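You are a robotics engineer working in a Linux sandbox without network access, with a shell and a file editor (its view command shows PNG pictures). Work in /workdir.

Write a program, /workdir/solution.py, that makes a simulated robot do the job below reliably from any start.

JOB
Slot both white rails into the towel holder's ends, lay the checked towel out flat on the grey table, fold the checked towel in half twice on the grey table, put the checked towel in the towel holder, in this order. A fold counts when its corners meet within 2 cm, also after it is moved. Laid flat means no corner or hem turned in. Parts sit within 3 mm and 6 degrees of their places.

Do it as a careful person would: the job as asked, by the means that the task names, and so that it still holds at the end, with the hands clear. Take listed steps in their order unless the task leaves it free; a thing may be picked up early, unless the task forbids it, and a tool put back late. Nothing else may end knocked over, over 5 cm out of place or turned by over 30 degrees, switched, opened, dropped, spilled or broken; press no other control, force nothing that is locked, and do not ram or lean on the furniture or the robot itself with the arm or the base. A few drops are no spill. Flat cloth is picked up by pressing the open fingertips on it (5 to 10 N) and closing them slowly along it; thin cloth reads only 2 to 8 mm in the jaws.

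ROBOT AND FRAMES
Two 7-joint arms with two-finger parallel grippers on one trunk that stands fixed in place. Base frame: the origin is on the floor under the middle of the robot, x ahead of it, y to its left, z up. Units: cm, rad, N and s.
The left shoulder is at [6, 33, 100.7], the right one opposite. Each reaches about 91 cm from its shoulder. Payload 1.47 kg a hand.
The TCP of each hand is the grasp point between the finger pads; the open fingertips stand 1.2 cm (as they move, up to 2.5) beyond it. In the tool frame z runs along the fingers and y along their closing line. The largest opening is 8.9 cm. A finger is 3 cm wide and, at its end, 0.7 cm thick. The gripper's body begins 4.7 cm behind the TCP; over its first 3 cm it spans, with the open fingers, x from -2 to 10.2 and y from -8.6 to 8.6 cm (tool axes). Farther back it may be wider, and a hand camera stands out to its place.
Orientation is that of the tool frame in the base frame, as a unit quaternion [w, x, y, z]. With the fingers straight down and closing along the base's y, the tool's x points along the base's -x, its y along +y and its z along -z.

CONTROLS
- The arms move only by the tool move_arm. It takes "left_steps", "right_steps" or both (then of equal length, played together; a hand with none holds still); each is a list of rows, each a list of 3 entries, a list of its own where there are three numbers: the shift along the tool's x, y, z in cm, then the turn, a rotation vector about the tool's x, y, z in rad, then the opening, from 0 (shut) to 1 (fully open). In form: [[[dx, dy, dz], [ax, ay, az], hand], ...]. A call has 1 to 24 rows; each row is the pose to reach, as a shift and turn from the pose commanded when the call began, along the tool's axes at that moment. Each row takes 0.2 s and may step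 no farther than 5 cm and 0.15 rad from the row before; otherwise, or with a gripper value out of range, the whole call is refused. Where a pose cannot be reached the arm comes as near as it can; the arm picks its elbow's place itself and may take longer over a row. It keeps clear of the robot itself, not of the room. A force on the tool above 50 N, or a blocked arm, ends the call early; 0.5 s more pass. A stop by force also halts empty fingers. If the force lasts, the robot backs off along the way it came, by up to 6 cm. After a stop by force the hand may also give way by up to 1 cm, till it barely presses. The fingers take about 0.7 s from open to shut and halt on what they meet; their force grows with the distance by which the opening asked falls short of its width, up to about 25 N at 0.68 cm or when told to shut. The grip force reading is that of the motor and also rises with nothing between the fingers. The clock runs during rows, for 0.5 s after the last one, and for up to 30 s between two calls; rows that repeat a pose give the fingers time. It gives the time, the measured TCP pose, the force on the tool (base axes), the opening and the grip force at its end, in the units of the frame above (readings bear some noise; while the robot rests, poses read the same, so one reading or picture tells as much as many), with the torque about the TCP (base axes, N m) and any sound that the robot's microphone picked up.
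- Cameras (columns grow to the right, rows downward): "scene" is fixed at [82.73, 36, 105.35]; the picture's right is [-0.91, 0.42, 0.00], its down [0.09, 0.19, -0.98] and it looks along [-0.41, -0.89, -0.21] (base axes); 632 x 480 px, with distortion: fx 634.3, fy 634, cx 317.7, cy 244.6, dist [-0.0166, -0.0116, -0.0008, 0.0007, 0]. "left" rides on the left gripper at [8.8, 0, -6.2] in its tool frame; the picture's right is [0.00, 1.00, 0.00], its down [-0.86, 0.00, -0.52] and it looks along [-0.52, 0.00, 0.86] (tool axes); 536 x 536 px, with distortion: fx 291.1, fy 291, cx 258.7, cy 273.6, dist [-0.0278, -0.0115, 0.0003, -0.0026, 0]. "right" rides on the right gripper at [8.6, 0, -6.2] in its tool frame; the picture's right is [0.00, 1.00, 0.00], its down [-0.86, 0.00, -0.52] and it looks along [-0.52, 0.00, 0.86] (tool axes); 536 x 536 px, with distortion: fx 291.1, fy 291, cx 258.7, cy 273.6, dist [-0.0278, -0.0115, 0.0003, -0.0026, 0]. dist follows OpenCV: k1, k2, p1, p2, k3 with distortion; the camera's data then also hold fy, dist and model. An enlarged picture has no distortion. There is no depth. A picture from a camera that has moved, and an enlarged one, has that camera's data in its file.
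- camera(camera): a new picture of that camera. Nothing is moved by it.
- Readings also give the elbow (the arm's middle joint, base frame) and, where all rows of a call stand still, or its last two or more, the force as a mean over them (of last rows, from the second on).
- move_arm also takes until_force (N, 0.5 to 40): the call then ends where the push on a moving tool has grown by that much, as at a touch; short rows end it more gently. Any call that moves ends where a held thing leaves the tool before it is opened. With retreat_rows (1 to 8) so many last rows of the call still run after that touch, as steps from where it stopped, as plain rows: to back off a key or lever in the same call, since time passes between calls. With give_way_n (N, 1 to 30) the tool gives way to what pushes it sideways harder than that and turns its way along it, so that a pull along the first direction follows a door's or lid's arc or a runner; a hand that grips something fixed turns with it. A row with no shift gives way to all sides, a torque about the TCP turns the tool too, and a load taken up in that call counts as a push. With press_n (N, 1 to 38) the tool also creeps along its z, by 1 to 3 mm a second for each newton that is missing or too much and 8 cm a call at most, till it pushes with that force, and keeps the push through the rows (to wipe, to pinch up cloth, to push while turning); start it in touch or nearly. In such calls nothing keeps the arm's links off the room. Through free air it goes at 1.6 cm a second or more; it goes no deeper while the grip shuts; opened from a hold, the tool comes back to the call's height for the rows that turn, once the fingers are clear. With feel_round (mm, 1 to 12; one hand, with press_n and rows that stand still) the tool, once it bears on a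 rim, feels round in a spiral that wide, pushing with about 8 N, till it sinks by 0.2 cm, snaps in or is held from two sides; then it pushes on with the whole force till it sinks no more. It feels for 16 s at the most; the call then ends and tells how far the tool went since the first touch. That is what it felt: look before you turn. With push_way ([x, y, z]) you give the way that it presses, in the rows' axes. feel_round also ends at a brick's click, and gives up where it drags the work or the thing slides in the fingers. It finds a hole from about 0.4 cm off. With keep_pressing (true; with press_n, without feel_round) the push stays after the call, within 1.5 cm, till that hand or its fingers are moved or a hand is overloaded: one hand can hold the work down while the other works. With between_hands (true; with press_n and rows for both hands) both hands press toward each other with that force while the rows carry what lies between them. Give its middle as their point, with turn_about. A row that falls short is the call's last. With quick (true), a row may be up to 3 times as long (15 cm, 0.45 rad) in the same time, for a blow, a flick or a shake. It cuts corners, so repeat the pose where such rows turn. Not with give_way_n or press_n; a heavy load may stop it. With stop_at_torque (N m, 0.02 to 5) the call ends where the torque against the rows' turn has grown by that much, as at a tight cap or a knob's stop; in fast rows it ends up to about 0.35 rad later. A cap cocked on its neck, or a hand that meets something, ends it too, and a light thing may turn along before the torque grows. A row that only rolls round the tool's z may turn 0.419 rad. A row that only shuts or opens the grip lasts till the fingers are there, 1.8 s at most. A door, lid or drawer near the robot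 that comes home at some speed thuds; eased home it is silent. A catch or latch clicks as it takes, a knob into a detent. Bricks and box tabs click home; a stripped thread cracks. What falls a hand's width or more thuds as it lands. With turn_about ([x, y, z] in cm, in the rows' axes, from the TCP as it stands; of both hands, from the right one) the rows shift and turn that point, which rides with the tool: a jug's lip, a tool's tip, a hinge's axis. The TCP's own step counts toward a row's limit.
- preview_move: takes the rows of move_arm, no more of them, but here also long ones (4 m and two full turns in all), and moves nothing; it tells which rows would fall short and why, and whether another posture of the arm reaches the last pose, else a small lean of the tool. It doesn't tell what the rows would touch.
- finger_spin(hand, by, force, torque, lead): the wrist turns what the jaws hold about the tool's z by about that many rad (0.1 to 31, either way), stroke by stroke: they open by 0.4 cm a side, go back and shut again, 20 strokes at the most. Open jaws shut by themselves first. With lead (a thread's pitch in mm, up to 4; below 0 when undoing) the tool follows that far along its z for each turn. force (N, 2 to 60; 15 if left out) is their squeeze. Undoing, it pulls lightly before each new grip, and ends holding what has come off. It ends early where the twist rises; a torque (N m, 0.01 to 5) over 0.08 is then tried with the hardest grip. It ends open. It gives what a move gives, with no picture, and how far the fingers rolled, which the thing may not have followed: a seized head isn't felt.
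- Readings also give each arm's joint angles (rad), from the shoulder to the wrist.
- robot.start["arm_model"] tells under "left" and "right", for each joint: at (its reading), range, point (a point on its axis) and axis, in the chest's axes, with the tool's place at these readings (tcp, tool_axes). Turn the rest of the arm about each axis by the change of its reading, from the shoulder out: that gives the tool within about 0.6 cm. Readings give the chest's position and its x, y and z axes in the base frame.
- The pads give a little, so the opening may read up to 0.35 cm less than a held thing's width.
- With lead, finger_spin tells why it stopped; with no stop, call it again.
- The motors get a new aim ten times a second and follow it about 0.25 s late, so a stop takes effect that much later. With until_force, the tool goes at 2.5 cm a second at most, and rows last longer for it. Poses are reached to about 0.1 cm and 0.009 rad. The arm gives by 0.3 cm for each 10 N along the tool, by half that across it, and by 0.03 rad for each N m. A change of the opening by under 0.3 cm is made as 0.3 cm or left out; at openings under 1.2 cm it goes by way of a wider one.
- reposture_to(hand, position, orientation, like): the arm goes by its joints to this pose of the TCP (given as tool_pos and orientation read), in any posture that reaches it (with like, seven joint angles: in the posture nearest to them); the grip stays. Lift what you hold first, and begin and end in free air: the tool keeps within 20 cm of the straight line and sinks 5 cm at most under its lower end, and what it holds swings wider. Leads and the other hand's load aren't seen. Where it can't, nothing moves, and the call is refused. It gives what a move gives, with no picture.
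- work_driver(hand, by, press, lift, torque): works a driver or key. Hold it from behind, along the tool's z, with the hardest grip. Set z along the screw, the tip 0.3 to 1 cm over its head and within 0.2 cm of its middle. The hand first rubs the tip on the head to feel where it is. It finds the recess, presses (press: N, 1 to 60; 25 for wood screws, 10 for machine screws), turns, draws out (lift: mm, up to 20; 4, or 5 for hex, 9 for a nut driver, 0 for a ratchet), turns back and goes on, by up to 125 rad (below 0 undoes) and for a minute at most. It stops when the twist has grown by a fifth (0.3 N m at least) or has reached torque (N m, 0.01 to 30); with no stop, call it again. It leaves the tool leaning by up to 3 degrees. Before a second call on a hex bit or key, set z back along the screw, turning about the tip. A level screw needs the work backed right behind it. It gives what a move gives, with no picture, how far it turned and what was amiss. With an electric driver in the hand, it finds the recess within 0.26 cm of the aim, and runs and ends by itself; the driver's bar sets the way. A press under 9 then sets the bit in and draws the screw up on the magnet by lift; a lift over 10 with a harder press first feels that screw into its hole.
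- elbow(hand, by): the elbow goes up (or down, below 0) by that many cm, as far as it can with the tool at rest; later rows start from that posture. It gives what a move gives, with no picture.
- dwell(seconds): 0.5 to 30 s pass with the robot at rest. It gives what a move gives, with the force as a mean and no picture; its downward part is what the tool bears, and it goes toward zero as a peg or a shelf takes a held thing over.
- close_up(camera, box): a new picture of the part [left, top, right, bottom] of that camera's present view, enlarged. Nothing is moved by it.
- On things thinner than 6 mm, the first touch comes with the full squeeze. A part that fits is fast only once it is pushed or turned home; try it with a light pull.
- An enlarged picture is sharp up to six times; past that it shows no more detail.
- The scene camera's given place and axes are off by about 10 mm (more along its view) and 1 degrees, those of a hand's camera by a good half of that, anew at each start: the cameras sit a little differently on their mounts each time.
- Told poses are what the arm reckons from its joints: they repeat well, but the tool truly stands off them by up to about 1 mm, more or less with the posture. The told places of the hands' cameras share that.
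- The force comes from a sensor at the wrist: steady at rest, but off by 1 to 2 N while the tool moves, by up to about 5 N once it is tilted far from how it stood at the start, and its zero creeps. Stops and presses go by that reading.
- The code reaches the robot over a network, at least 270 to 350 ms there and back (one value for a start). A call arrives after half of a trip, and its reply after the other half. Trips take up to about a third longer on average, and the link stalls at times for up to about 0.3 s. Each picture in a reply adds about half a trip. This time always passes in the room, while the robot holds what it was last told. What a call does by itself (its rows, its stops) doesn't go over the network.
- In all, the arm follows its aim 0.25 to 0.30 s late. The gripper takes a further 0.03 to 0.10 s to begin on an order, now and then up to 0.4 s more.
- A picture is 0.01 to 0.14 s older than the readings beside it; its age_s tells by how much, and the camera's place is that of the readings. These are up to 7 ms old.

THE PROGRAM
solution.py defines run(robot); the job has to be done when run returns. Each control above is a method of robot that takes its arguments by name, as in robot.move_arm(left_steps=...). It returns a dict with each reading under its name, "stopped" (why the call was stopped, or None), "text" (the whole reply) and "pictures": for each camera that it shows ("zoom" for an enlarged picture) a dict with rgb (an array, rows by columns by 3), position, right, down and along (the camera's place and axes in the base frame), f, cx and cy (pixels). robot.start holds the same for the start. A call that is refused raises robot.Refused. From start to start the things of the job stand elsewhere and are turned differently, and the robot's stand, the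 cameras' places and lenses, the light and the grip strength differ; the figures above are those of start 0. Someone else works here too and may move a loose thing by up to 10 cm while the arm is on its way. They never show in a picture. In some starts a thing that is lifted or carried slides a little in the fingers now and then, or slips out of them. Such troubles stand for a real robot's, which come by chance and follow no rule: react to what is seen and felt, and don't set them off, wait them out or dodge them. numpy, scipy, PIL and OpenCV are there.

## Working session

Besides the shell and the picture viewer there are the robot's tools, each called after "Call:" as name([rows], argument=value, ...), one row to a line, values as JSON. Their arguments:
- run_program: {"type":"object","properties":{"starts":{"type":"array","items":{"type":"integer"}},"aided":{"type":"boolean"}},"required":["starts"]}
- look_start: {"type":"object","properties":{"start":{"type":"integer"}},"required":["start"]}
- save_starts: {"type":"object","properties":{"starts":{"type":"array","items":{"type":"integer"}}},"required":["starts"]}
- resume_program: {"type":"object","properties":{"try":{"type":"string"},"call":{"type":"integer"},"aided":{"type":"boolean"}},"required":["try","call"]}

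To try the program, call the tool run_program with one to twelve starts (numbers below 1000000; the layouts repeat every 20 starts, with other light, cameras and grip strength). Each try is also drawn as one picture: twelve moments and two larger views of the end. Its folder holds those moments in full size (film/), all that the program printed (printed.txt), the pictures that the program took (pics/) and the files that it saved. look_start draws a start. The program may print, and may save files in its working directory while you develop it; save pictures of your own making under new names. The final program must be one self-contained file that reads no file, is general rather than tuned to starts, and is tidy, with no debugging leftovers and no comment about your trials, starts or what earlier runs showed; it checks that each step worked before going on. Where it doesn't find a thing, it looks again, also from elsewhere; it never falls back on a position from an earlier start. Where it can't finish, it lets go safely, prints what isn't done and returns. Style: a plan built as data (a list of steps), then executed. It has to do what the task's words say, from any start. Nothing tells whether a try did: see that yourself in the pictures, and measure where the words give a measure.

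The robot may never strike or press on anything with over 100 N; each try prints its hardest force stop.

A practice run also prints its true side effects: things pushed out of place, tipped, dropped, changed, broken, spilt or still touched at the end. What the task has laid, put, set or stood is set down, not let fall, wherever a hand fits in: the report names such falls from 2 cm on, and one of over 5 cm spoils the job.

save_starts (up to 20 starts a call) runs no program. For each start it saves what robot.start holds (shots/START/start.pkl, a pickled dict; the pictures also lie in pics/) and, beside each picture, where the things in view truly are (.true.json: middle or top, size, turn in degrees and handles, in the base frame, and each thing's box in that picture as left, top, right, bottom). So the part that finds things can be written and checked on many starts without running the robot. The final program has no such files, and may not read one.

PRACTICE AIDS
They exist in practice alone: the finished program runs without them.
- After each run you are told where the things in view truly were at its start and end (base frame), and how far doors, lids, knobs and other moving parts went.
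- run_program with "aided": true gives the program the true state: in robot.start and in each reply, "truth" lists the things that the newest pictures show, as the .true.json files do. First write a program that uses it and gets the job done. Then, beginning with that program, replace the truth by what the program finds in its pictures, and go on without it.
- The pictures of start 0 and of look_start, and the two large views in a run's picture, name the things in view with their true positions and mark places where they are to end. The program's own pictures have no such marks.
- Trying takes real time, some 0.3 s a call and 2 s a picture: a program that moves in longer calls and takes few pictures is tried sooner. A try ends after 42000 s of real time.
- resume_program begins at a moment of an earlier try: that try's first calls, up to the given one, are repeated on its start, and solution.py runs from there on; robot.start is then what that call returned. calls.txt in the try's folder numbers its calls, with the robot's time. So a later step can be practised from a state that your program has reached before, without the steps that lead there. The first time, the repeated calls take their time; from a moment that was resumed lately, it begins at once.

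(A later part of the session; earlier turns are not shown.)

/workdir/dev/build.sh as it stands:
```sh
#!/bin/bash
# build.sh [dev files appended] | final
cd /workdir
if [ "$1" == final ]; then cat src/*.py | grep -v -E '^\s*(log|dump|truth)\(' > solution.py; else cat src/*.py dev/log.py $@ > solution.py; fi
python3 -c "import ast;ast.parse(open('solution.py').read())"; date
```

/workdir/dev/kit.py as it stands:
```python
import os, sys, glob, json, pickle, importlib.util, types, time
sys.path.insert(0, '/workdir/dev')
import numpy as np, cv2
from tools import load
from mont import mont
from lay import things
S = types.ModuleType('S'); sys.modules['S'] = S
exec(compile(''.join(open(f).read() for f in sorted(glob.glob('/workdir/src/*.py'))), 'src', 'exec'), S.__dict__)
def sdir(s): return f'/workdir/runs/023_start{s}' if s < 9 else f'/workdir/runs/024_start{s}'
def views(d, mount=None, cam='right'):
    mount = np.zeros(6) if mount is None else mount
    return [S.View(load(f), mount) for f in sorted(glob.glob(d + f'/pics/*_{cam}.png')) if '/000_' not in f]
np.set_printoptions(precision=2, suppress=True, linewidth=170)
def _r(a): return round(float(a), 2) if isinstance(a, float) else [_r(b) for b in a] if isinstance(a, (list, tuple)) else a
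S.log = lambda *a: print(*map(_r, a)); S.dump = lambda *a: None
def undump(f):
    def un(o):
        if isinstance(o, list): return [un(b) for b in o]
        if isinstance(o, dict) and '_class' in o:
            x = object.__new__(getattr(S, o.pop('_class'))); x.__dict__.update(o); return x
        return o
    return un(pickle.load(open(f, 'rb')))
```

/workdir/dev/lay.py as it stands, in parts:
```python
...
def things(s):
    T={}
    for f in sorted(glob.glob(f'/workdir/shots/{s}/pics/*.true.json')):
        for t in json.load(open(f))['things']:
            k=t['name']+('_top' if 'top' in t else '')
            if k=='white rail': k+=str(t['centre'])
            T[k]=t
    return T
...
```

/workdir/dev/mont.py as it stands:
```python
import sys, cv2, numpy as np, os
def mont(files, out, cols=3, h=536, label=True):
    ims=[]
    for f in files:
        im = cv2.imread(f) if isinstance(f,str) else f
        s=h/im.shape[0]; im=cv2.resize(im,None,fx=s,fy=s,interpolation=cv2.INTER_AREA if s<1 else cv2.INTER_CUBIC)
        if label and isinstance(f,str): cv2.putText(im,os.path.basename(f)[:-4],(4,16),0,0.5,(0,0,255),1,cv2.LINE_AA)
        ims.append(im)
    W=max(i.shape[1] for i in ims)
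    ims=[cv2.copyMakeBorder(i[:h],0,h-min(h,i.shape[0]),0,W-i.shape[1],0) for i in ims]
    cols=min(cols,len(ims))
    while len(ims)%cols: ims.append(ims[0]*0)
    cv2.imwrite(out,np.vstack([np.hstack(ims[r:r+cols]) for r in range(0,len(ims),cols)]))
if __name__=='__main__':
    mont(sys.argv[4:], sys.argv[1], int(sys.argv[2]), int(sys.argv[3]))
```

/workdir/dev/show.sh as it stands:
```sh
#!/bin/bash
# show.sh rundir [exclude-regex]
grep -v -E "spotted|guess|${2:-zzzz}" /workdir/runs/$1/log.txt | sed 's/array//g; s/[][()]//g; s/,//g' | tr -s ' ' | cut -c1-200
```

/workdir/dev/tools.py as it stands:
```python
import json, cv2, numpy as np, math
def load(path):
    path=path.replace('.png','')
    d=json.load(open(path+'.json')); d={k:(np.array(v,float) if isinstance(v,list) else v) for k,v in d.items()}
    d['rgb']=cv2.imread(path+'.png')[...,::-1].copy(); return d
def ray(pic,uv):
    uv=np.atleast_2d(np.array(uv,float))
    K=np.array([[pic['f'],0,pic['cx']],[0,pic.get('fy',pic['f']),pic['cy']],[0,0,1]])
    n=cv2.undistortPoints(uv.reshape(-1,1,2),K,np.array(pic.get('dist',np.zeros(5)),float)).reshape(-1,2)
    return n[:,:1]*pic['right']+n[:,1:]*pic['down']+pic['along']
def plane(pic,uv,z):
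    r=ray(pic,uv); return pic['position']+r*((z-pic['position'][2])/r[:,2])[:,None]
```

```bash
cd /workdir; cat dev/t21.py; python3 dev/t21.py runs/039_* runs/050_* 2>&1 | cut -c1-220; for d in runs/039_* runs/050_*; do echo "== $d"; grep -E -B1 "^flat\?" $d/log.txt | grep TRUTH | sed 's/.*pairs//' | tr '\n' ' '; echo; done
```

```text
import re,sys,glob,ast,numpy as np
np.set_printoptions(precision=1,suppress=True,linewidth=200)
for d in sys.argv[1:]:
    L=open(d+'/log.txt').read().split('\n')
    if not any('STEP pinch its middle' in l for l in L): continue
    k=[i for i,l in enumerate(L) if 'STEP pinch its middle' in l][-1]
    T=lambda l:np.array(ast.literal_eval(l[l.index('[['):l.index(']]')+2]))
    rows=[[l for l in L[:k] if 'TRUTH' in l][-1]]+[l for l in L[k:] if 'TRUTH' in l][:4]
    out=d[-12:]
    for j,l in enumerate(rows):
        C=T(l)[:,:2]
        a=C[0]-C[1]+C[3]-C[2]; a/=np.linalg.norm(a); b=np.array([-a[1],a[0]])
        out+=f' | sk {(C[0]-C[3])@a:4.1f} {(C[1]-C[2])@a:4.1f}' + (f' len {abs((C[0]-C[3])@b):4.1f} {abs((C[1]-C[2])@b):4.1f}' if j in(0,1,4) else '')
    print(out, [re.findall(r'\]\), (\d\.\d+),',l) for l in L[k:k+2] if l.startswith('pinch')])
039_start102 | sk  2.4  1.0 len 46.8 46.3 | sk  1.4  1.6 len 43.2 42.4 | sk  1.1  1.8 | sk  0.9  1.7 | sk  1.0  2.2 len  1.0  2.0 [['0.49', '0.24']]
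039_start103 | sk  1.5 -1.0 len 47.0 46.7 | sk  1.1  0.3 len 43.3 43.3 | sk  0.7  0.2 | sk  0.4  0.0 | sk  0.6  0.4 len  0.5  0.2 [['0.32', '0.32']]
039_start107 | sk -1.1  0.5 len 47.2 46.4 | sk -0.2  0.2 len 43.4 43.1 | sk  0.0  0.3 | sk  0.4  0.6 | sk -0.1  0.1 len  0.3  0.2 [['0.24', '0.24']]
039_start108 | sk -0.4 -0.9 len 46.6 46.9 | sk -0.3 -0.4 len 43.4 43.1 | sk -0.2  0.0 | sk  0.3  0.4 | sk -0.2 -0.3 len  0.2  0.6 [['0.29', '0.29']]
039_start112 | sk -1.0  0.9 len 46.5 46.0 | sk  0.1  0.8 len 43.2 42.9 | sk  0.7  1.0 | sk  1.1  1.4 | sk  0.6  0.8 len  0.1  0.5 [['0.56', '0.23']]
050_start120 | sk -0.9  1.1 len 47.2 46.9 | sk  0.4  0.9 len 43.5 43.2 | sk  0.3  1.0 | sk  0.6  1.1 | sk  0.4  0.6 len  0.2  0.8 [['0.22', '0.44']]
050_start121 | sk  1.6 -1.0 len 46.4 46.9 | sk  1.0  0.1 len 43.3 43.2 | sk  0.9  0.8 | sk  0.9  0.8 [['0.44', '0.24']]
050_start123 | sk -0.7  1.7 len 46.6 46.7 | sk  0.5  0.8 len 43.3 43.2 | sk  0.4  0.7 | sk  0.9  1.1 | sk  0.5  0.5 len  0.1  0.5 [['0.31', '0.31']]
050_start125 | sk -0.9  1.7 len 46.8 46.9 | sk  0.4  1.1 len 43.3 43.3 | sk  0.2  0.9 | sk  0.5  1.1 | sk  0.1  0.6 len  0.0  0.1 [['0.4', '0.32']]
050_start130 | sk -0.3  1.7 len 47.0 47.2 | sk  0.7  1.0 len 43.5 43.5 | sk  0.8  0.9 | sk  1.0  1.1 | sk  0.6  0.8 len  0.1  0.3 [['0.23', '0.36']]
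050_start131 | sk -0.5  2.3 len 47.1 47.0 | sk  0.8  1.3 len 43.4 43.4 | sk  0.6  1.4 | sk  0.6  1.2 | sk  0.4  0.9 len  0.2  0.4 [['0.36', '0.31']]
050_start133 | sk -0.2  1.8 len 46.9 46.8 | sk  1.1  1.2 len 43.5 43.2 | sk  0.5  0.9 | sk  1.0  1.1 | sk  0.6  0.5 len  0.5  0.2 [['0.32', '0.29']]
050_start137 | sk -0.7  1.3 len 46.6 46.7 | sk  0.5  1.0 len 43.3 43.1 | sk  0.6  1.1 [['0.23', '0.36']]
050_start139 | sk  1.3 -0.3 len 46.7 47.0 | sk  0.8  0.8 len 43.2 43.3 | sk  0.2  0.8 | sk  0.2  0.9 | sk  0.9  0.7 len  0.8  0.4 [['0.44', '0.23']]
== runs/039_start102
 [24.  23.6 31.8 29.6 38.9 38.7]  [23.9 22.8 31.1 29.6 38.4 38.1]  [12.3 12.8 24.2 32.8 33.3 28.1]  [12.  12.9 24.2 33.  33.3 28.2]  [46.9 46.3 32.7 31.2 57.4 55.5] 
== runs/039_start103
 [28.3 28.3 33.3 28.5 42.6 41. ]  [46.  45.3 31.1 33.5 56.6 55.3]  [23.4 24.3 25.4 33.4 38.4 36.9]  [23.3 24.3 25.4 32.9 38.2 36.8]  [47.  46.7 33.6 31.1 57.1 56.8] 
== runs/039_start107
 [13.9 16.9 32.9 31.3 37.4 33.6]  [47.2 46.4 32.1 33.7 57.  57.3] 
== runs/039_start108
 [16.4 12.7 26.4 33.  33.7 31.8]  [46.6 46.9 33.  32.6 56.7 57.5] 
== runs/039_start112
 [26.3 25.8 33.1 24.4 39.  38.1]  [46.5 46.  31.8 33.7 56.7 56.7] 
== runs/039_start113

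== runs/050_start120
 [18.6 19.5 33.2 28.7 38.  34.4]  [47.1 45.2 31.4 33.7 57.2 55.6]  [14.7 11.9 25.7 32.8 32.7 31.1]  [14.7 11.6 25.6 32.1 31.7 31.3]  [15.1 14.2 32.8 26.2 30.3 35.1]  [47.2 46.9 31.4 33.4 57.2 57.1] 
== runs/050_start121
 [19.6 22.  33.6 28.5 39.5 34.9]  [43.9 46.7 30.9 33.5 57.  54.1]  [45.8 42.3 30.3 33.4 54.9 53.8]  [14.8 17.5 25.1 33.4 33.7 32.6]  [45.8 44.4 33.4 31.3 56.1 55. ]  [46.4 46.9 33.5 30.9 56.9 56.5] 
== runs/050_start123
 [24.7 23.3 33.3 28.4 40.2 37.8]  [46.6 46.8 31.  33.4 57.  56.4] 
== runs/050_start125
 [18.4 17.  33.2 30.6 36.5 36.4]  [46.8 47.  31.1 33.7 57.2 56.8] 
== runs/050_start126

== runs/050_start129

== runs/050_start130
 [21.8 24.2 33.2 28.8 41.5 35.3]  [47.  47.2 31.7 33.7 57.8 56.9] 
== runs/050_start131
 [18.9 19.4 33.4 29.1 39.5 33.4]  [47.1 47.1 30.9 33.7 57.6 56.6] 
== runs/050_start133
 [18.  14.9 33.3 28.2 37.4 32. ]  [46.9 46.8 31.8 33.6 57.6 56.6] 
== runs/050_start134
 [22.3 18.9 23.4 25.6 32.9 30.8]  [12.2 22.2 26.3 32.1 35.7 31.1]  [ 9.9 19.2 27.  25.9 26.4 32.9] 
== runs/050_start137
 [25.3 26.  33.3 25.1 39.9 37.4]  [46.6 46.7 31.5 33.5 57.1 56.7] 
== runs/050_start139
 [28.1 26.7 33.4 26.4 42.2 38.6]  [45.9 46.6 28.  33.5 54.6 56.3]  [46.1 46.8 29.  33.5 55.  56.9]  [45.8 46.9 26.6 33.6 53.6 56.6]  [21.  20.8 23.  33.1 34.3 34.9]  [46.7 46.9 33.1 31.5 57.1 56.6] 
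```

```bash
cd /workdir; nproc; cat dev/h3.py | head -20; for d in runs/039_start107 runs/039_start108 runs/050_start120 runs/050_start131 runs/050_start133; do echo "== $d"; awk '/STEP pinch its middle/{exit} {a[NR]=$0} END{for(i=NR-22;i<=NR;i++)print a[i]}' $d/log.txt | grep -E "TRUTH|taut|pinch|far end|flat" | sed 's/array//g; s/[][()]//g; s/,//g' | tr -s ' ' | cut -c1-190; done
```

```text
2
def run(robot):
    start, plan, arms, eye, work, sp, fo = resume(robot)
    fold = SECOND_FOLD
    crease, half, flap = fo.crease(fold)
    arms.go(fo.pair(crease, half + 2, HOVER_Z + 12, fold.turn, fold.gap))
    def jaws(gaps, press=7):
        st = {hand: (arms.pos(hand), arms.axes(hand)) for hand in HANDS}
        arms.play([{h: (p + [0, 0, tip_length(g) - tip_length(gaps[0])], a, g) for h, (p, a) in st.items()} for g in gaps], press_n=press)
    for w, off in TRIALS:
        places = {hand: (crease.at(off, SIDE[hand] * (half - fold.inset)), crease.angle + fold.turn) for hand in HANDS}
        over = lambda z: {hand: fingertips_at(hand, at_height(point, z), yaw, w) for hand, (point, yaw) in places.items()}
        arms.go(over(TABLE_Z + 2), over(TABLE_Z + 2), over(TABLE_Z + 2))
        arms.go(over(TABLE_Z + 0.4), step=1.2)
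        jaws([w, w, *np.linspace(w, 2.2, 5), 2.2])
        arms.call('close_up', camera='left', box=[188, 280, 328, 420])
        jaws([*np.linspace(2.2, w, 7), w])
        arms.go(over(TABLE_Z + 2))
        C = own()
        log(w, off, np.array([crease.locate(c)[0] for c in C]))
== runs/039_start107
 TRUTH -6.4 -13.7 7.5 4.9 16.3 9.8 1.9 11.7 48.9 -0.5 -14.2 49.8 74.88 -8.67 0.11 127.0 pairs 42.7 39.5 32.1 26. 49.3 50.6
STEP lay the towel flat 165.5
 TRUTH 3.4 -18.4 1.1 11.1 13.6 0.1 -5.2 18.0 0.6 -9.4 -13.0 0.3 57.67 -7.25 0.56 77.6 pairs 13.9 16.9 32.9 31.3 37.4 33.6
flat? 33.04 26.52 32.27 26.5 1.48 0.56 43.25 12.27 36.97 -20.17 62.94 -25.54 69.04 6.15
far end True 32.53 68.96 6.31 0.42 62.07 -25.48 1.26
pinch 'left' 66.76 1.67 74.13 0.24 6.7 0.01 0.01 'right' 62.92 -20.36 74.19 0.27 6.5 0.01 0. 
taut 24.1 -0.3 -2.8 -0.9 0.4 2.6 0. 
 TRUTH -0.4 -12.8 48.9 4.4 11.3 49.4 3.0 16.4 8.0 -6.9 -14.9 8.0 56.02 -6.2 0.14 126.5 pairs 41.5 41.7 24.6 32.8 50.4 50.3
 TRUTH -0.7 -12.1 48.8 4.0 11.5 49.4 2.4 16.4 7.8 -5.6 -15.7 8.0 56.42 -6.47 0.12 126.5 pairs 41.3 41.9 24.1 33.1 50. 50.5
 TRUTH -0.8 -12.4 48.7 3.7 11.4 48.5 3.7 16.2 8.3 -6.5 -15.2 8.2 32.62 -1.05 0.13 125.7 pairs 41. 40.5 24.3 32.9 49.7 49.4
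 TRUTH 18.4 -21.7 0.1 26.7 9.3 0.1 -17.8 22.3 0.1 -27.3 -10.0 0.1 65.8 -6.52 0.99 75.2 pairs 47.2 46.4 32.1 33.7 57. 57.3
flat? 46.66 33.7 46.91 32.91 0.75 1.01 92.86 2.97 47.98 15.72 38.43 -16.61 83.77 -28.66
== runs/039_start108
 TRUTH 3.7 8.8 49.0 -3.6 -13.2 49.4 -9.2 -11.2 7.2 9.2 15.6 10.7 75.42 1.65 0.1 127.4 pairs 39.3 42.6 23.3 32.8 48.1 50. 
STEP lay the towel flat 284.1
 TRUTH -2.1 15.8 1.5 -10.4 -9.3 0.4 -1.2 -18.0 0.1 13.7 11.4 0.3 59.1 6.35 0.5 77.7 pairs 16.4 12.7 26.4 33. 33.7 31.8
flat? 33.7 23.22 32.86 23.74 0.51 0.51 51.97 28.69 37.09 -1.55 57.93 -11.78 72.89 17.46
far end True 33.02 72.8 17.55 0.22 57.66 -11.79 0.28
pinch 'left' 69.42 13.72 74.16 0.29 5.7 0.01 0.01 'right' 59.02 -6.6 74.1 0.36 7.2 0.01 -0. 
taut 24.07 -2.2 -2.8 0.4 1.5 2.4 0.3
 TRUTH 4.7 14.8 7.8 -8.1 -14.3 8.1 -3.4 -11.2 48.8 6.7 10.6 49.6 58.88 7.38 0.13 126.6 pairs 42.1 41.1 31.8 24. 49.2 50.6
 TRUTH 4.6 15.2 7.6 -7.3 -14.8 8.0 -3.7 -11.0 48.7 6.3 10.8 49.6 59.27 7.25 0.13 126.5 pairs 42.3 41. 32.3 24. 49.4 50.7
 TRUTH 5.9 14.8 8.1 -8.1 -14.4 8.5 -3.8 -11.1 48.4 6.0 10.7 48.4 36.9 17.1 0.12 125.6 pairs 40.5 40.3 32.4 23.9 48.9 49.2
 TRUTH -13.2 25.1 0.7 -28.6 -4.1 0.1 13.4 -25.0 0.1 28.3 4.0 0.1 68.67 5.4 0.99 75.0 pairs 46.6 46.9 33. 32.6 56.7 57.5
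flat? 46.33 33.33 46.9 33.28 0.59 1.01 97. 9.52 55.52 30.17 39.65 0.86 81.65 -20.01
== runs/050_start120
 TRUTH -3.2 -14.0 7.9 -2.9 17.2 12.6 2.7 11.8 51.3 3.4 -15.0 51.4 75.5 -9.45 0.16 127.9 pairs 44. 39.5 31.6 26.8 50.8 50.9
 TRUTH 9.0 -14.2 0.2 4.6 18.3 0.2 -7.6 11.1 0.2 -6.1 -15.1 0.3 52.88 -9.18 0.6 77.4 pairs 15.1 14.2 32.8 26.2 30.3 35.1
flat? 32.62 26.29 33.91 30.75 0.88 0.62 61.71 -23.32 57.36 9. 31.19 6.59 31.22 -27.32
far end True 32.59 57.6 9. 0.49 61.74 -23.33 0.39
pinch 'left' 56.49 3.66 74.13 0.22 6.3 0.01 -0. 'right' 59.73 -18.62 74.13 0.22 7.1 0.01 -0. 
taut 24.08 0.2 -2.5 -0.1 -0.1 2.5 -0.1
 TRUTH 2.4 -12.6 48.8 2.4 12.6 49.0 -3.0 16.2 8.2 -1.7 -16.1 8.2 49.32 -11.38 0.13 126.0 pairs 41. 41.3 25.2 32.3 50.1 50.1
 TRUTH 1.3 -12.9 48.7 1.4 12.3 49.0 0.4 16.4 8.4 -3.0 -15.9 8.1 50.33 -11.12 0.12 126.0 pairs 40.9 40.8 25.2 32.5 49.8 49.9
 TRUTH 1.9 -13.0 48.8 1.6 12.3 48.6 -0.9 16.5 8.5 -2.8 -15.7 8.1 25.75 -10.97 0.12 125.6 pairs 41.1 40.4 25.3 32.3 50. 49.4
 TRUTH 23.4 -16.0 0.3 23.6 15.4 0.2 -23.3 17.0 0.1 -23.8 -16.4 0.1 58.08 -10.8 0.99 75.4 pairs 47.2 46.9 31.4 33.4 57.2 57.1
flat? 47.36 33.64 47.35 31.79 0.5 1.01 81.84 4.73 34.51 6.39 34.1 -27.25 81.44 -27.06
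== runs/050_start131
 TRUTH -5.3 -15.3 7.1 2.7 16.7 8.9 -0.5 12.4 48.8 3.2 -13.9 50.4 71.12 -19.83 0.11 127.1 pairs 44.1 40.3 33. 26.6 50.3 51.6
STEP lay the towel flat 155.8
 TRUTH 9.9 -18.0 0.2 8.9 15.4 0.3 -10.5 15.8 0.5 -8.4 -13.2 0.3 54.08 -20.8 0.59 77.5 pairs 18.9 19.4 33.4 29.1 39.5 33.4
flat? 33.29 26.51 33.61 26.94 0.44 0.58 63.91 -38.95 63.17 -5.67 36.66 -5.11 36.97 -38.72
far end True 33.5 63.21 -5.46 0.5 63.71 -38.96 0.52
pinch 'left' 62.07 -10.67 74.1 0.24 7.7 0.01 -0.01 'right' 62.48 -34.02 74.22 0.24 5.7 0.01 0. 
taut 24.05 -0.6 -1.8 -0.9 -0.1 2.3 0. 
 TRUTH 2.3 -13.0 48.7 2.2 12.4 49.5 -1.3 16.8 7.5 -3.1 -16.0 8.1 49.33 -20.25 0.13 126.1 pairs 41.1 42.4 25.4 32.9 51. 50.5
 TRUTH 1.5 -13.1 48.6 1.5 12.3 49.5 -0.5 16.5 7.6 -2.4 -15.8 7.9 50.02 -20.23 0.12 126.1 pairs 41. 42.2 25.4 32.4 50.6 50.4
 TRUTH 2.1 -13.4 48.7 1.7 12.0 49.0 -0.6 16.8 8.0 -3.1 -15.5 7.9 25.52 -19.73 0.12 125.4 pairs 41.2 41.3 25.4 32.4 50.8 49.7
 TRUTH 23.4 -16.2 0.4 23.7 14.7 0.3 -23.3 17.5 0.1 -23.7 -16.2 0.1 58.23 -20.15 0.98 75.8 pairs 47.1 47.1 30.9 33.7 57.6 56.6
flat? 46.99 33.73 47.13 31.36 0.5 1.0 81.74 -5.28 34.83 -2.56 34.29 -36.29 81.42 -36.63
== runs/050_start133
 TRUTH 1.9 -16.5 8.9 0.5 16.5 9.4 -0.6 13.3 48.6 -1.8 -13.3 49.5 68.55 -25.8 0.1 126.9 pairs 40.9 39.3 33. 26.6 49.7 50. 
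STEP lay the towel flat 169.1
 TRUTH 6.5 -19.0 0.3 9.1 14.2 0.1 -5.6 16.4 0.1 -9.9 -11.5 0.2 51.32 -22.98 0.56 77.2 pairs 18. 14.9 33.3 28.2 37.4 32. 
flat? 32.85 27.85 33.48 25.49 2.65 0.58 35.57 -4.9 30.7 -37.39 58.05 -42.64 60.69 -9.26
far end True 33.21 60.82 -8.84 0.44 57.98 -41.93 0.25
pinch 'left' 58.93 -13.71 74.12 0.32 7.3 0. -0. 'right' 57.11 -36.8 74.11 0.29 6.7 0. 0.
taut 24.03 -0.3 -2.2 -0.4 0. 2.5 0.5
 TRUTH 0.5 -12.2 48.3 3.9 11.0 49.0 0.3 16.8 7.7 -4.8 -15.7 7.6 45.37 -22.72 0.13 126.1 pairs 41.2 41.9 23.5 32.9 49.9 50. 
 TRUTH -0.3 -12.1 48.3 3.2 11.3 49.1 2.0 16.5 7.6 -4.8 -15.8 7.5 46.12 -23.02 0.12 126.1 pairs 41.2 41.8 23.7 33. 49.8 50.3
 TRUTH -0.0 -12.7 48.4 3.0 11.2 48.5 2.2 16.8 8.3 -5.1 -15.3 7.5 22.02 -19. 0.12 125.5 pairs 41.3 40.6 24.1 32.9 49.8 49.5
 TRUTH 20.5 -19.8 0.2 25.5 11.5 0.1 -20.4 20.7 0.1 -25.8 -12.5 0.1 54.25 -23.55 0.98 75.3 pairs 46.9 46.8 31.8 33.6 57.6 56.6
flat? 47.14 33.55 47.1 31.77 0.55 1.0 80.1 -12. 33.87 -2.78 28.6 -35.92 75.11 -43.37
```

```bash
cd /workdir; for s in 126 129 134; do echo "== $s"; bash dev/show.sh 050_start$s "  moved|^cloth|^calibrated|^spot" | grep -v "TRUTH" | cut -c1-170 | head -48; done
```

```text
== 126
VARIANT 6 {'lift': 4 'pin': False 'gap': 4.8}
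STEP take the hands aside 0.0
STEP calibrate the camera 5.6
STEP find room on the table 28.9
STEP hang the towel by a corner 40.2
pinch 'left' 56.72 -4.68 74.18 0.31 6.6 0. -0.01
tail 38.66 -16.53 1.29 32.13
STEP stretch its diagonal 82.7
pinch 'right' 40.75 -12.73 74.18 0.48 7.3 0.01 0. 
taut 51.74 0. -3.9 -0.1 0.3 3.6 -0.5
STEP lay it down by a hem 117.1
next corner 41.07 -13.92 0.56 44.66 2.68
TROUBLE Trouble'no corner lies beside the held one'
STEP hang the towel by a corner 146.1
pinch 'left' 31.71 -8.59 74.51 0.17 6.5 0.01 -0. 
tail 48.75 -6.01 2.0 19.22
TROUBLE Trouble'the towel does not hang to its full length'
STEP hang the towel by a corner 211.9
pinch 'left' 36.07 -6.54 74.42 0.36 7.5 0. -0.01
tail 43.08 -14.75 0.86 28.96
STEP stretch its diagonal 260.6
pinch 'right' 44.82 -11.23 74.17 0.31 8.1 0.01 0.01
taut 51.77 0.1 -2.9 -0.4 -0.1 2.6 -0.3
STEP lay it down by a hem 294.9
next corner 39.95 -13.62 0.46 38.14 6.2 1.86 44.66 2.7 
pinch 'right' 34.66 7.49 74.23 0.17 6.8 0. -0.
TROUBLE Slipped'the towel has left the jaws'
== 129
VARIANT 9 {'lift': 4 'pin': False 'gap': 4.8}
STEP take the hands aside 0.0
STEP calibrate the camera 5.6
STEP find room on the table 28.3
STEP hang the towel by a corner 39.0
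pinch 'left' 56.68 -4.56 74.12 0.24 7.7 0. -0.01
tail 40.55 -14.57 0.51 30.18
STEP stretch its diagonal 78.5
pinch 'right' 42.64 -11.28 74.15 0.24 8.4 0.01 0.01
taut 51.82 -0.9 -3.9 -0.6 0.1 3.6 -0.1
STEP lay it down by a hem 110.9
next corner 42.88 -13.66 1.07 37.67 -0.64 152.61 46.66 2.51
pinch 'right' 38.23 -2.26 74.14 0.0 6.8 -0. 0.
next corner 42.82 -11.59 0.47 46.66 2.51
TROUBLE Trouble'no corner lies beside the held one'
STEP hang the towel by a corner 160.4
pinch 'left' 33.03 -9.44 74.29 0.24 7.2 0. -0.
tail 41.69 -1.79 2.0 18.61
TROUBLE Trouble'the towel does not hang to its full length'
STEP hang the towel by a corner 227.4
pinch 'left' 33.44 1.68 74.25 0.24 6.7 0.01 -0. 
tail 36.58 -5.62 1.12 24.83
STEP stretch its diagonal 271.0
pinch 'right' 40.19 -4.57 74.33 0.24 6.9 0.01 0.01
taut 39.21 -0.3 -3. -0.6 -0.2 2.8 -0.2
STEP lay it down by a hem 300.9
next corner 47.67 18.09 1.17 23.57 -17.64 7.03 46.22 -3.78
TROUBLE Trouble'no corner lies beside the held one'
== 134
VARIANT 14 {'lift': 7 'pin': False 'gap': 5.6}
STEP take the hands aside 0.0
STEP calibrate the camera 5.6
STEP find room on the table 28.7
STEP hang the towel by a corner 39.4
pinch 'left' 63.5 -0.63 74.07 0.39 7.5 0. -0.
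tail 46.1 1.29 2.0 26.49
STEP stretch its diagonal 82.4
pinch 'right' 47.87 4.72 74.2 0.36 8.3 0.01 -0. 
taut 47.73 -0.3 -3. -0.1 0.9 2.8 0.1
STEP lay it down by a hem 117.8
next corner 25.89 9.26 5.42 54.05 10.91
TROUBLE Trouble'no corner lies beside the held one'
STEP hang the towel by a corner 147.8
pinch 'left' 35.9 12.13 74.31 0.87 6.8 0.01 -0. 
tail 49.27 7.09 2.0 19.94
TROUBLE Trouble'the towel does not hang to its full length'
STEP hang the towel by a corner 216.1
pinch 'left' 44.38 10.03 74.19 0.48 6.7 0. -0.
tail 48.64 -6.05 0.34 31.6
STEP stretch its diagonal 264.9
pinch 'right' 48.42 -2.23 74.2 0.36 7.9 0. 0.
taut 50.38 -0.2 -3.2 -0.3 0.9 3.4 -0.5
STEP lay it down by a hem 301.4
next corner 50.93 16.53 0.32 46.89 -1.36 2.04 54.24 12.22
pinch 'right' 47.87 18.1 74.16 0.36 7.2 0.01 0.01
taut 23.7 0. -2.5 -0.2 0.5 2.2 -0.2
STEP lay the towel flat 354.2
flat? 24.1 28.13 31.21 21.7 1.98 0.44 58.92 13.9 35.6 19.97 31.78 -7.91 62.98 -7.42
TROUBLE Trouble"the towel's far end does not lie open"
STEP hang the towel by a corner 370.0
pinch 'left' 59.63 -5.45 74.07 0.36 7.2 0.01 -0. 
tail 36.48 -3.83 0.62 36.58
STEP stretch its diagonal 414.4
pinch 'right' 40.38 -2.66 74.12 0.45 7.5 0.01 0. 
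taut 51.74 -0.2 -3.8 -0.1 0.5 3.8 -0.6
STEP lay it down by a hem 452.2
next corner 47.69 -2.84 0.39 51.64 14.85 0.44 54.33 12.89
pinch 'right' 48.46 16.61 74.11 0.27 6.8 0. 0.01
taut 24.71 -0.5 -3.7 0.2 0.4 3.1 0. 
STEP lay the towel flat 508.2
flat? 26.33 30.29 34.52 31.28 2.04 0.6 61.11 18.06 34.83 19.71 30.35 -10.25 64.76 -13.01
far end False 31.04 58.54 18.23 2.0 63.97 -12.33 0.31
pinch 'left' 56.95 14.1 74.13 0.84 8.1 0.01 -0. 'right' 61.33 -8.78 74.21 0.48 7.8 -0. 0.01
taut 22.34 -1. -2.3 -0.1 1.2 2.3 -0.1
flat? 27.07 28.99 32.57 23.86 2.62 0.51 64.05 15.74 37.94 22.89 30.69 -5.17 63.13 -8.11
TROUBLE Trouble"the towel's far end does not lie open"
```

```bash
cd /workdir; for s in 120 121 139; do echo "== $s"; bash dev/show.sh 050_start$s "  moved|^cloth|^calibrated|^spot" | awk '/STEP pinch its middle/{exit} {print}' | grep -E "STEP|flat|far end|TROUBLE|next corner|tail" | cut -c1-150; done; for d in runs/050_*; do echo $d $(grep -E "^spot" $d/log.txt | sed 's/array//g; s/[][()]//g; s/,//g'| tr '\n' ' '); done
```

```text
== 120
STEP take the hands aside 0.0
STEP calibrate the camera 5.6
STEP find room on the table 26.5
STEP hang the towel by a corner 37.2
tail 41.28 -20.67 1.39 35.45
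STEP stretch its diagonal 76.1
tail 41.49 -20.35 2.0 35.07
STEP lay it down by a hem 125.9
next corner 53.7 -3.07 0.36 50.76 -15.61 2.08 55. -2.66
STEP lay the towel flat 172.8
flat? 33.44 30.72 33.1 30.17 0.63 0.66 36.11 5.96 33.34 -27.37 64.01 -29.02 66.22 4. 
far end True 32.93 65.93 3.93 0.37 63.79 -28.92 0.32
flat? 46.98 32.94 47.47 28.67 2.35 0.95 81.62 1.5 34.87 6.07 33.98 -26.86 81.45 -27.17
far end False 30.66 80.4 4.09 2.0 81.56 -26.55 0.91
flat? 34.27 24.6 29.8 28.32 2.84 0.55 60.87 -23.48 55.58 10.39 31.63 4.73 32.6 -25.05
far end False 31.92 57.16 8.79 2.0 61.01 -22.9 0.31
flat? 33.49 24.53 29.66 28.98 2.96 0.55 61.37 -24.06 56.36 9.05 32.24 4.57 32.42 -25.09
far end False 31.24 58.02 7.31 2.0 61.28 -23.77 0.38
flat? 32.62 26.29 33.91 30.75 0.88 0.62 61.71 -23.32 57.36 9. 31.19 6.59 31.22 -27.32
far end True 32.59 57.6 9. 0.49 61.74 -23.33 0.39
flat? 47.36 33.64 47.35 31.79 0.5 1.01 81.84 4.73 34.51 6.39 34.1 -27.25 81.44 -27.06
== 121
STEP take the hands aside 0.0
STEP calibrate the camera 5.6
STEP find room on the table 26.0
STEP hang the towel by a corner 36.9
tail 39.13 -26.17 0.75 31.51
STEP stretch its diagonal 79.9
STEP lay it down by a hem 111.9
next corner 43.98 -8.48 0.36 43.89 -24.76 1.41 46. -8.24
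STEP lay the towel flat 158.1
flat? 33.27 32.02 33.31 30.88 0.79 0.68 32.72 -0.54 28.89 -33.59 60.84 -35.71 63.54 -2.51
far end True 33.43 63.44 -2.6 0.42 60.44 -35.9 0.46
flat? 47.38 33.6 44.62 31.87 1.04 0.98 72.38 -1.58 25.04 0.12 27.84 -33.37 72.46 -33.45
far end True 30.6 72.72 -2.1 1.26 72.99 -32.69 0.92
flat? 44.6 32.9 46.54 28. 2.26 0.9 71.81 -5.67 27.61 0.33 25.67 -32.51 72.19 -33.66
far end False 28.54 72.73 -4.42 2.0 72.48 -32.96 0.96
flat? 33.1 30.94 33.34 28.22 0.69 0.64 30.53 0.03 26.45 -32.82 57.37 -33.74 58.75 -0.43
far end True 33.36 58.41 -0.38 0.31 57.15 -33.72 0.25
flat? 44.63 33.8 46.1 31.76 0.75 0.97 72.34 -1.82 27.72 -1.04 26.44 -34.82 72.53 -33.58
far end True 30.58 72.84 -2.22 1.47 72.94 -32.8 0.8
flat? 46.79 33.85 46.78 31.82 0.96 1.0 71.05 -1.41 24.28 -2.36 25.62 -36.18 72.31 -33.21
== 139
STEP take the hands aside 0.0
STEP calibrate the camera 5.6
STEP find room on the table 32.0
STEP hang the towel by a corner 42.9
tail 36.76 -7.43 0.4 35.5
STEP stretch its diagonal 79.8
STEP lay it down by a hem 115.9
next corner 51.31 10.45 0.36 45.65 -7.53 0.46 53.34 9.07
STEP lay the towel flat 160.1
flat? 37.22 33.29 34.78 33.19 1.07 0.78 71.19 13.6 34.24 18.17 33.67 -15.12 68.19 -19.46
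far end True 33.48 70.99 14.02 0.71 68.14 -19.34 0.36
flat? 47.14 34.18 46.22 30.78 1.72 0.99 80.86 11.77 34.54 20.53 30.1 -13.36 76.02 -18.63
far end False 28.48 80.97 11.34 1.48 77.21 -16.89 2.0
flat? 47.26 34.18 46.55 31.15 1.35 1.0 81.15 12.67 34.53 20.43 30.43 -13.5 76.75 -18.16
far end True 29.45 81.31 12.64 0.8 76.97 -16.48 1.29
flat? 47.25 34.81 46.16 28.8 1.64 0.96 81.22 12.93 34.57 20.41 31.13 -14.23 77.28 -15.59
far end False 27.57 81.5 13.01 0.69 76.81 -14.15 2.0
flat? 33.27 31.95 33.26 32.14 0.56 0.7 33.85 18.37 30.1 -14.69 61.87 -18.07 65.81 14.95
far end True 33.01 65.61 14.83 0.42 62.04 -17.98 0.25
flat? 47.01 33.66 47.01 31.73 0.6 1.0 80.29 11.79 33.73 18.35 29.31 -15.01 76.09 -19.65
runs/050_start120 spot 58. -11.24 0.0 5.5 3.0 spot 53. -17.24 50.0 3.5 1.0 spot 48. -14.24 -25.0 6.0 2.92
runs/050_start121 spot 49. -17.48 0.0 6.5 2.5 spot 59. -21.48 45.0 5.59 2.5
runs/050_start123 spot 46. -8.84 0.0 3.04 0.5 spot 68. -12.84 40.0 6.02 2.83 spot 39. -8.84 -25.0 6.32 2.5
runs/050_start125 spot 58. -10.42 -8.0 3.5 2.5 spot 53. -7.42 50.0 3.5 2.06 spot 49. -3.42 -25.0 7.0 3.61
runs/050_start126 spot 47. -6.87 -4.0 2.5 0.5
runs/050_start129 spot 49. -7.09 -4.0 5.5 2.0
runs/050_start130 spot 53. -17.4 0.0 5.5 2.5 spot 51. -14.4 40.0 6.67 5.0 spot 44. -3.4 -25.0 7.0 2.92
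runs/050_start131 spot 58. -20.58 0.0 5.5 3.0 spot 55. -19.58 45.0 6.0 3.91 spot 49. -13.58 -25.0 7.0 2.69
runs/050_start133 spot 54. -24.34 -8.0 2.5 0.5 spot 71. -29.34 50.0 5.66 2.24
runs/050_start134 spot 56. 3.2 -8.0 6.5 3.64
runs/050_start137 spot 47. -7.95 0.0 4.5 2.0 spot 70. -5.95 50.0 5.83 2.5
runs/050_start139 spot 55. -0.7 -8.0 4.47 2.24 spot 57. -7.7 50.0 6.4 3.5 spot 45. -1.7 -25.0 6.1 2.5
```

```bash
cd /workdir/dev; cat t12.py t11.py; ls ../runs/050_start139 | grep dump; ls ../runs/050_start120 | grep dump | head -8;  ls ../runs/050_start121 | grep dump
```

```text
from t11 import *
import sys
ims=[]
for r in sys.argv[1:]:
    r,_,sel=r.partition(':')
    fs=sorted(glob.glob(f'/workdir/runs/{r}/dump_*_cloth.pkl'))
    if sel: fs=[fs[int(k)] for k in sel.split(',')]
    for f in fs:
        v,near=undump(f)
        try: im=draw(S.Cloth(v,near),27)[::-1,::-1].copy()
        except Exception as e: print(f,e); continue
        cv2.putText(im,r[4:]+' '+os.path.basename(f)[5:7],(4,16),0,.55,(0,0,255),1); ims.append(im)
mont(ims,'/workdir/tmp/m.png',6,320)
from kit import *
def draw(c,half=18,sc=1):
    ch=c.chart; t=c.tones; g=np.exp(t[...,2])*170; im=np.stack([g/np.exp(t[...,1]),g,g*np.exp(t[...,0])],-1).clip(0,255).astype(np.uint8).copy()
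    P=lambda p:tuple(np.int32(ch.pixel(p)).tolist())
    cv2.polylines(im,[np.int32(ch.pixel(c.outline))],True,(255,0,0),1)
    for k in c.corners():
        col=(0,0,255) if k.flaw<1.2 else (255,0,255) if k.flaw<2.2 else (60,60,60)
        for e in k.edges: cv2.line(im,P(k.tip),P(k.tip+3*e),col,1)
        cv2.putText(im,'%.1f'%k.flaw,P(k.tip-2*k.inward),0,.45,col,1)
    x,y=P(c.centre); h=int(half/ch.cell); im=cv2.copyMakeBorder(im,h,h,h,h,0)
    return im[y:y+2*h,x:x+2*h].copy()
if __name__=='__main__':
  ims=[];tb=[]
  for s in list(range(12))+list(range(13,20)):
    v=views(sdir(s))[-1]; T=things(s); t=time.time(); c=S.Cloth(v,(50,-10)); ks=c.corners()
    true=np.array(T['checked towel']['own_corners'][2][:2])
    H=T['towel holder']; tab=S.Table([v],c.centre,S.holder_at(H['centre'],np.radians(H['yaw']+90)))
    print(s,[round(k.flaw,1) for k in ks[:3]],ks[0].tip-true,'edge',tab.edge-(T['grey table_top']['top'][0]-39),round(time.time()-t,1))
    ims.append(draw(c))
    im=np.stack([np.clip(tab._to_anything*25,0,255),np.clip(tab._to_anything*25,0,255),np.clip(tab._to_tall*25,0,255)],-1).astype(np.uint8); tb.append(im)
  mont(ims[:5]+tb,'/workdir/tmp/m.png',8,230)
dump_01_cloth.pkl
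dump_02_cloth.pkl
dump_03_cloth.pkl
dump_04_cloth.pkl
dump_05_cloth.pkl
dump_06_cloth.pkl
dump_07_cloth.pkl
dump_08_cloth.pkl
dump_09_cloth.pkl
dump_10_cloth.pkl
dump_11_cloth.pkl
dump_12_cloth.pkl
dump_13_cloth.pkl
dump_14_cloth.pkl
dump_15_cloth.pkl
dump_16_cloth.pkl
dump_17_cloth.pkl
dump_18_cloth.pkl
dump_19_cloth.pkl
dump_01_cloth.pkl
dump_02_cloth.pkl
dump_03_cloth.pkl
dump_04_cloth.pkl
dump_05_cloth.pkl
dump_06_cloth.pkl
dump_07_cloth.pkl
dump_08_cloth.pkl
dump_01_cloth.pkl
dump_02_cloth.pkl
dump_03_cloth.pkl
dump_04_cloth.pkl
dump_05_cloth.pkl
dump_06_cloth.pkl
dump_07_cloth.pkl
dump_08_cloth.pkl
dump_09_cloth.pkl
```

```bash
cd /workdir/dev; bash build.sh >/dev/null; python3 t12.py 050_start120:4,5,6 050_start121:4,5,7,8 050_start139:4,5,6,8 050_start126:2 050_start129:2,3 050_start134:1,2,8,12
```

```text
(no output)
```

View /workdir/tmp/m.png

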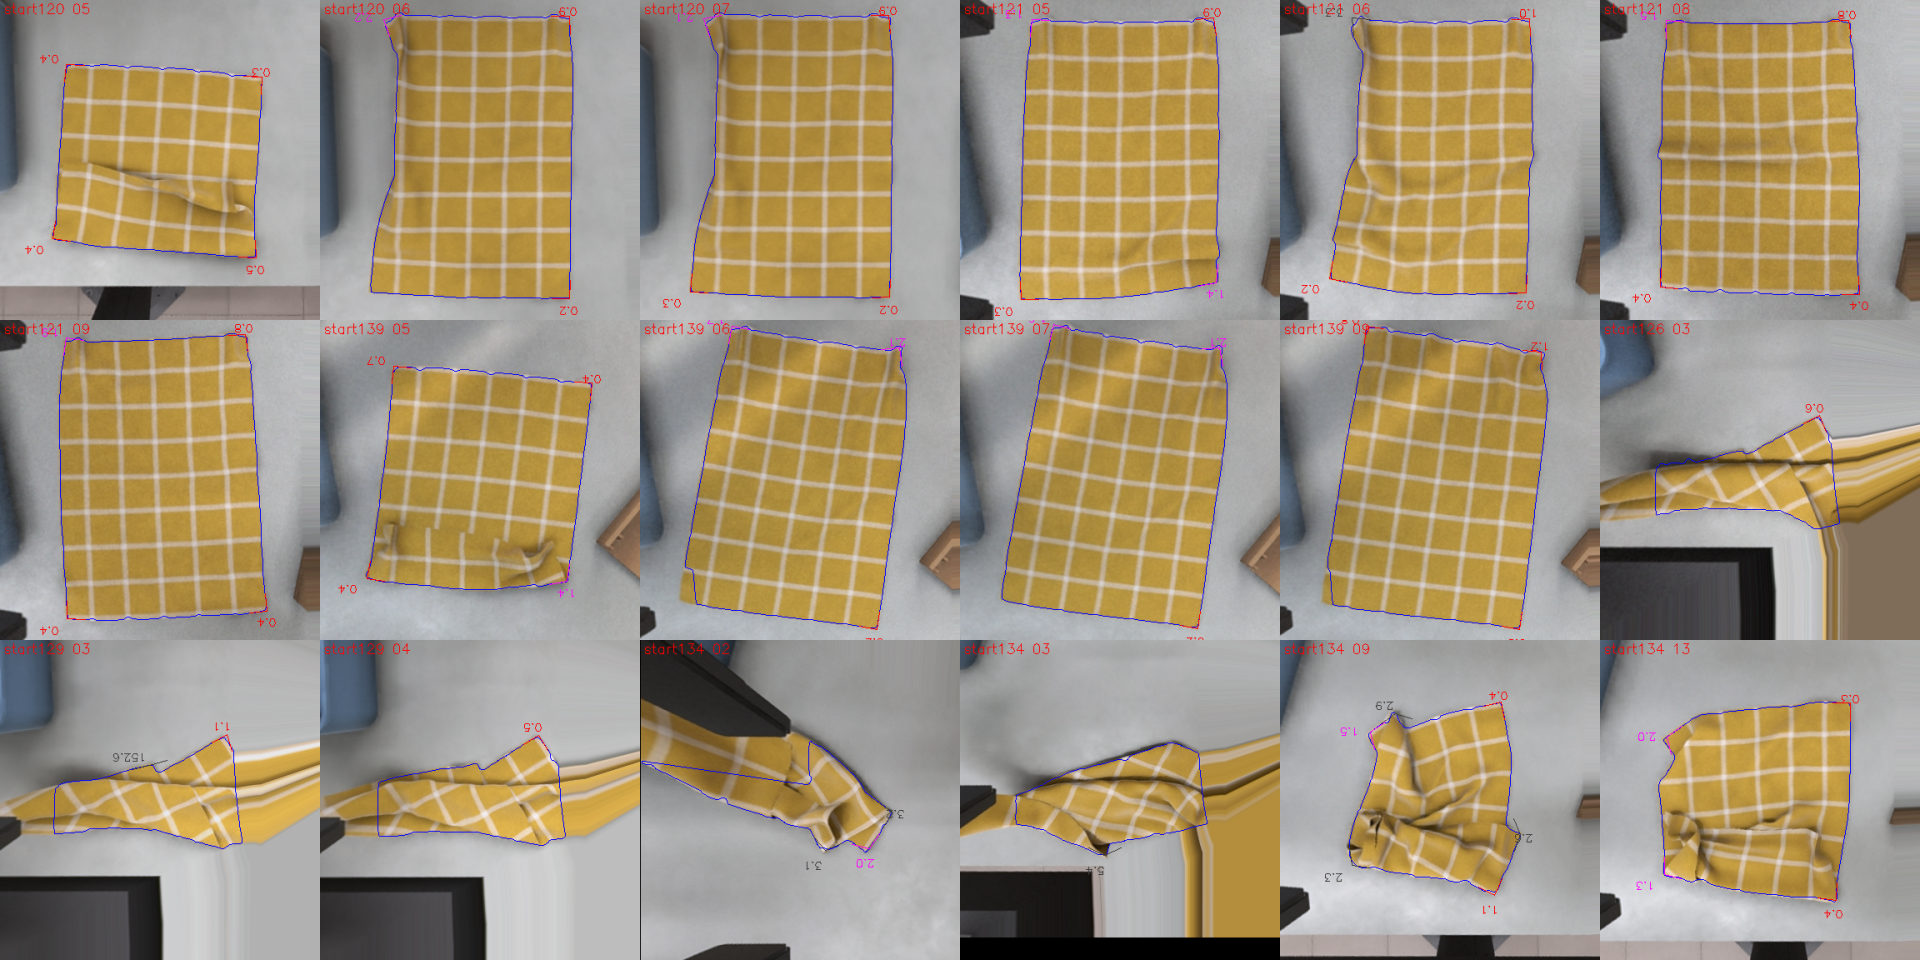

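```bash
cd /workdir/dev; cat kit.py; python3 - <<'E'
from kit import *
for s in range(20):
    try: T=things(s)
    except Exception as e: print(s,e); continue
    if s==0: print({k:list(v.keys()) for k,v in T.items()})
    tub=[v for k,v in T.items() if 'blue' in k][0]; H=T['towel holder']
    print(s,'edge',T['grey table_top']['top'][0]-39,'tub',tub.get('centre'),tub.get('size'),tub.get('yaw'),'holder',H['centre'],H['yaw'])
E
```

```text
import os, sys, glob, json, pickle, importlib.util, types, time
sys.path.insert(0, '/workdir/dev')
import numpy as np, cv2
from tools import load
from mont import mont
from lay import things
S = types.ModuleType('S'); sys.modules['S'] = S
exec(compile(''.join(open(f).read() for f in sorted(glob.glob('/workdir/src/*.py'))), 'src', 'exec'), S.__dict__)
def sdir(s): return f'/workdir/runs/023_start{s}' if s < 9 else f'/workdir/runs/024_start{s}'
def views(d, mount=None, cam='right'):
    mount = np.zeros(6) if mount is None else mount
    return [S.View(load(f), mount) for f in sorted(glob.glob(d + f'/pics/*_{cam}.png')) if '/000_' not in f]
np.set_printoptions(precision=2, suppress=True, linewidth=170)
def _r(a): return round(float(a), 2) if isinstance(a, float) else [_r(b) for b in a] if isinstance(a, (list, tuple)) else a
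S.log = lambda *a: print(*map(_r, a)); S.dump = lambda *a: None
def undump(f):
    def un(o):
        if isinstance(o, list): return [un(b) for b in o]
        if isinstance(o, dict) and '_class' in o:
            x = object.__new__(getattr(S, o.pop('_class'))); x.__dict__.update(o); return x
        return o
    return un(pickle.load(open(f, 'rb')))
{'towel holder': ['name', 'centre', 'size', 'yaw', 'tilt', 'foot_top_z', 'box'], 'white rail[51.2, -48.7, 76.9]': ['name', 'centre', 'size', 'yaw', 'tilt', 'foot_top_z', 'box'], 'white rail[50.8, -55.9, 76.9]': ['name', 'centre', 'size', 'yaw', 'tilt', 'foot_top_z', 'box'], 'checked towel': ['name', 'centre', 'corners', 'top_z', 'own_corners', 'lies_open', 'box'], 'grey table_top': ['name', 'top', 'size', 'yaw'], 'laundry tub': ['name', 'centre', 'size', 'yaw', 'tilt', 'foot_top_z']}Traceback (most recent call last):
  File "<stdin>", line 6, in <module>
IndexError: list index out of range
```

```bash
cd /workdir/dev; cat lay.py; python3 - <<'E'
from kit import *
for s in range(20):
    try: T=things(s)
    except Exception as e: print(s,e); continue
    H=T['towel holder']
    print(s,'edge',round(T['grey table_top']['top'][0]-39,1),[(k[:14],v['centre'][:2],v['size'],v['yaw']) for k,v in T.items() if 'tub' in k],'holder',H['centre'][:2],H['yaw'], 'towel',T['checked towel']['centre'][:2])
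E
```

```text
import json,glob,numpy as np,cv2,math
def things(s):
    T={}
    for f in sorted(glob.glob(f'/workdir/shots/{s}/pics/*.true.json')):
        for t in json.load(open(f))['things']:
            k=t['name']+('_top' if 'top' in t else '')
            if k=='white rail': k+=str(t['centre'])
            T[k]=t
    return T
def rect(c,sz,yaw):
    a=math.radians(yaw); R=np.array([[math.cos(a),-math.sin(a)],[math.sin(a),math.cos(a)]])
    return np.array(c[:2])+np.array([[1,1],[1,-1],[-1,-1],[-1,1]])*np.array(sz[:2])/2@R.T
if __name__=='__main__':
    ims=[]
    for s in range(20):
        T=things(s); im=np.full((230,340,3),255,np.uint8)
        px=lambda P:np.int32(np.stack([(70-np.atleast_2d(P)[:,1])*2,(115-np.atleast_2d(P)[:,0])*2],-1))
        for k,t in T.items():
            if 'size' in t: cv2.polylines(im,[px(rect(t.get('centre',t.get('top')),t['size'],t['yaw']))],True,(0,0,0) if 'table' in k else (0,80,160) if 'holder' in k else (200,100,0),1)
            elif 'corners' in t: cv2.polylines(im,[px(np.array(t['corners']))],True,(0,200,200),1)
        for y in (33,-33): cv2.circle(im,tuple(px([6,y])[0].tolist()),3,(0,0,255),-1); cv2.circle(im,tuple(px([6,y])[0].tolist()),144,(200,200,255),1)
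        cv2.putText(im,str(s),(3,14),0,.5,(0,0,255)); ims.append(im)
        print(s,[ (k,t.get('centre',t.get('top')),t.get('yaw')) for k,t in T.items() if 'rail' not in k and 'shirt' not in k and k!='towel holder_top'])
    cv2.imwrite('/workdir/tmp/m.png',np.vstack([np.hstack(ims[r:r+4]) for r in range(0,20,4)]))
0 edge 29.5 [('laundry tub', [60.1, 22.3], [20.0, 32.0, 8.5], -87.0)] holder [51.0, -52.3] -93.0 towel [56.0, -15.2]
1 edge 19.5 [('laundry tub', [48.2, 17.4], [20.0, 32.0, 8.5], -79.0)] holder [42.1, -55.4] 78.0 towel [46.0, -20.2]
2 edge 24.5 [('laundry tub', [73.4, 18.7], [20.0, 32.0, 8.5], -100.0)] holder [44.4, -49.7] 161.0 towel [51.0, -15.1]
3 edge 19.5 [('laundry tub', [49.3, 24.9], [20.0, 32.0, 8.5], -104.0)] holder [49.5, -47.7] 12.0 towel [46.0, -10.2]
4 edge 19.5 [] holder [43.1, -46.6] 74.0 towel [46.0, -5.1]
5 edge 29.5 [] holder [48.4, -42.4] 83.0 towel [56.0, -10.1]
6 edge 19.5 [] holder [47.6, -45.7] 161.0 towel [46.0, -10.2]
7 edge 34.5 [] holder [59.2, -48.1] -143.0 towel [61.0, -10.1]
8 edge 34.5 [] holder [55.4, -29.6] -128.0 towel [61.0, -0.1]
9 edge 19.5 [('laundry tub', [59.1, 25.7], [20.0, 32.0, 8.5], -87.0)] holder [41.6, -49.0] -24.0 towel [46.0, -10.1]
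10 edge 24.5 [] holder [56.8, -55.3] -102.0 towel [51.0, -20.1]
11 edge 29.5 [] holder [55.1, -57.5] 88.0 towel [56.0, -20.2]
12 edge 29.5 [] holder [48.4, -33.4] 101.0 towel [56.0, -0.1]
13 edge 19.5 [('laundry tub', [54.3, 8.7], [20.0, 32.0, 8.5], -79.0)] holder [47.0, -60.3] 171.0 towel [46.0, -25.1]
14 edge 24.5 [] holder [48.7, -38.6] -19.0 towel [51.0, -5.1]
15 edge 24.5 [('laundry tub', [68.4, 27.6], [20.0, 32.0, 8.5], -117.0)] holder [56.2, -51.6] -74.0 towel [51.0, -10.2]
16 edge 19.5 [] holder [44.7, -53.3] 93.0 towel [46.0, -15.2]
17 edge 19.5 [('laundry tub', [52.3, 28.8], [20.0, 32.0, 8.5], -66.0)] holder [52.0, -41.1] 90.0 towel [46.0, -5.1]
18 edge 24.5 [] holder [50.9, -49.9] 121.0 towel [51.0, -10.2]
19 edge 24.5 [('laundry tub', [66.5, -77.6], [20.0, 32.0, 8.5], -90.0)] holder [47.1, -39.7] -130.0 towel [51.0, -5.1]
```

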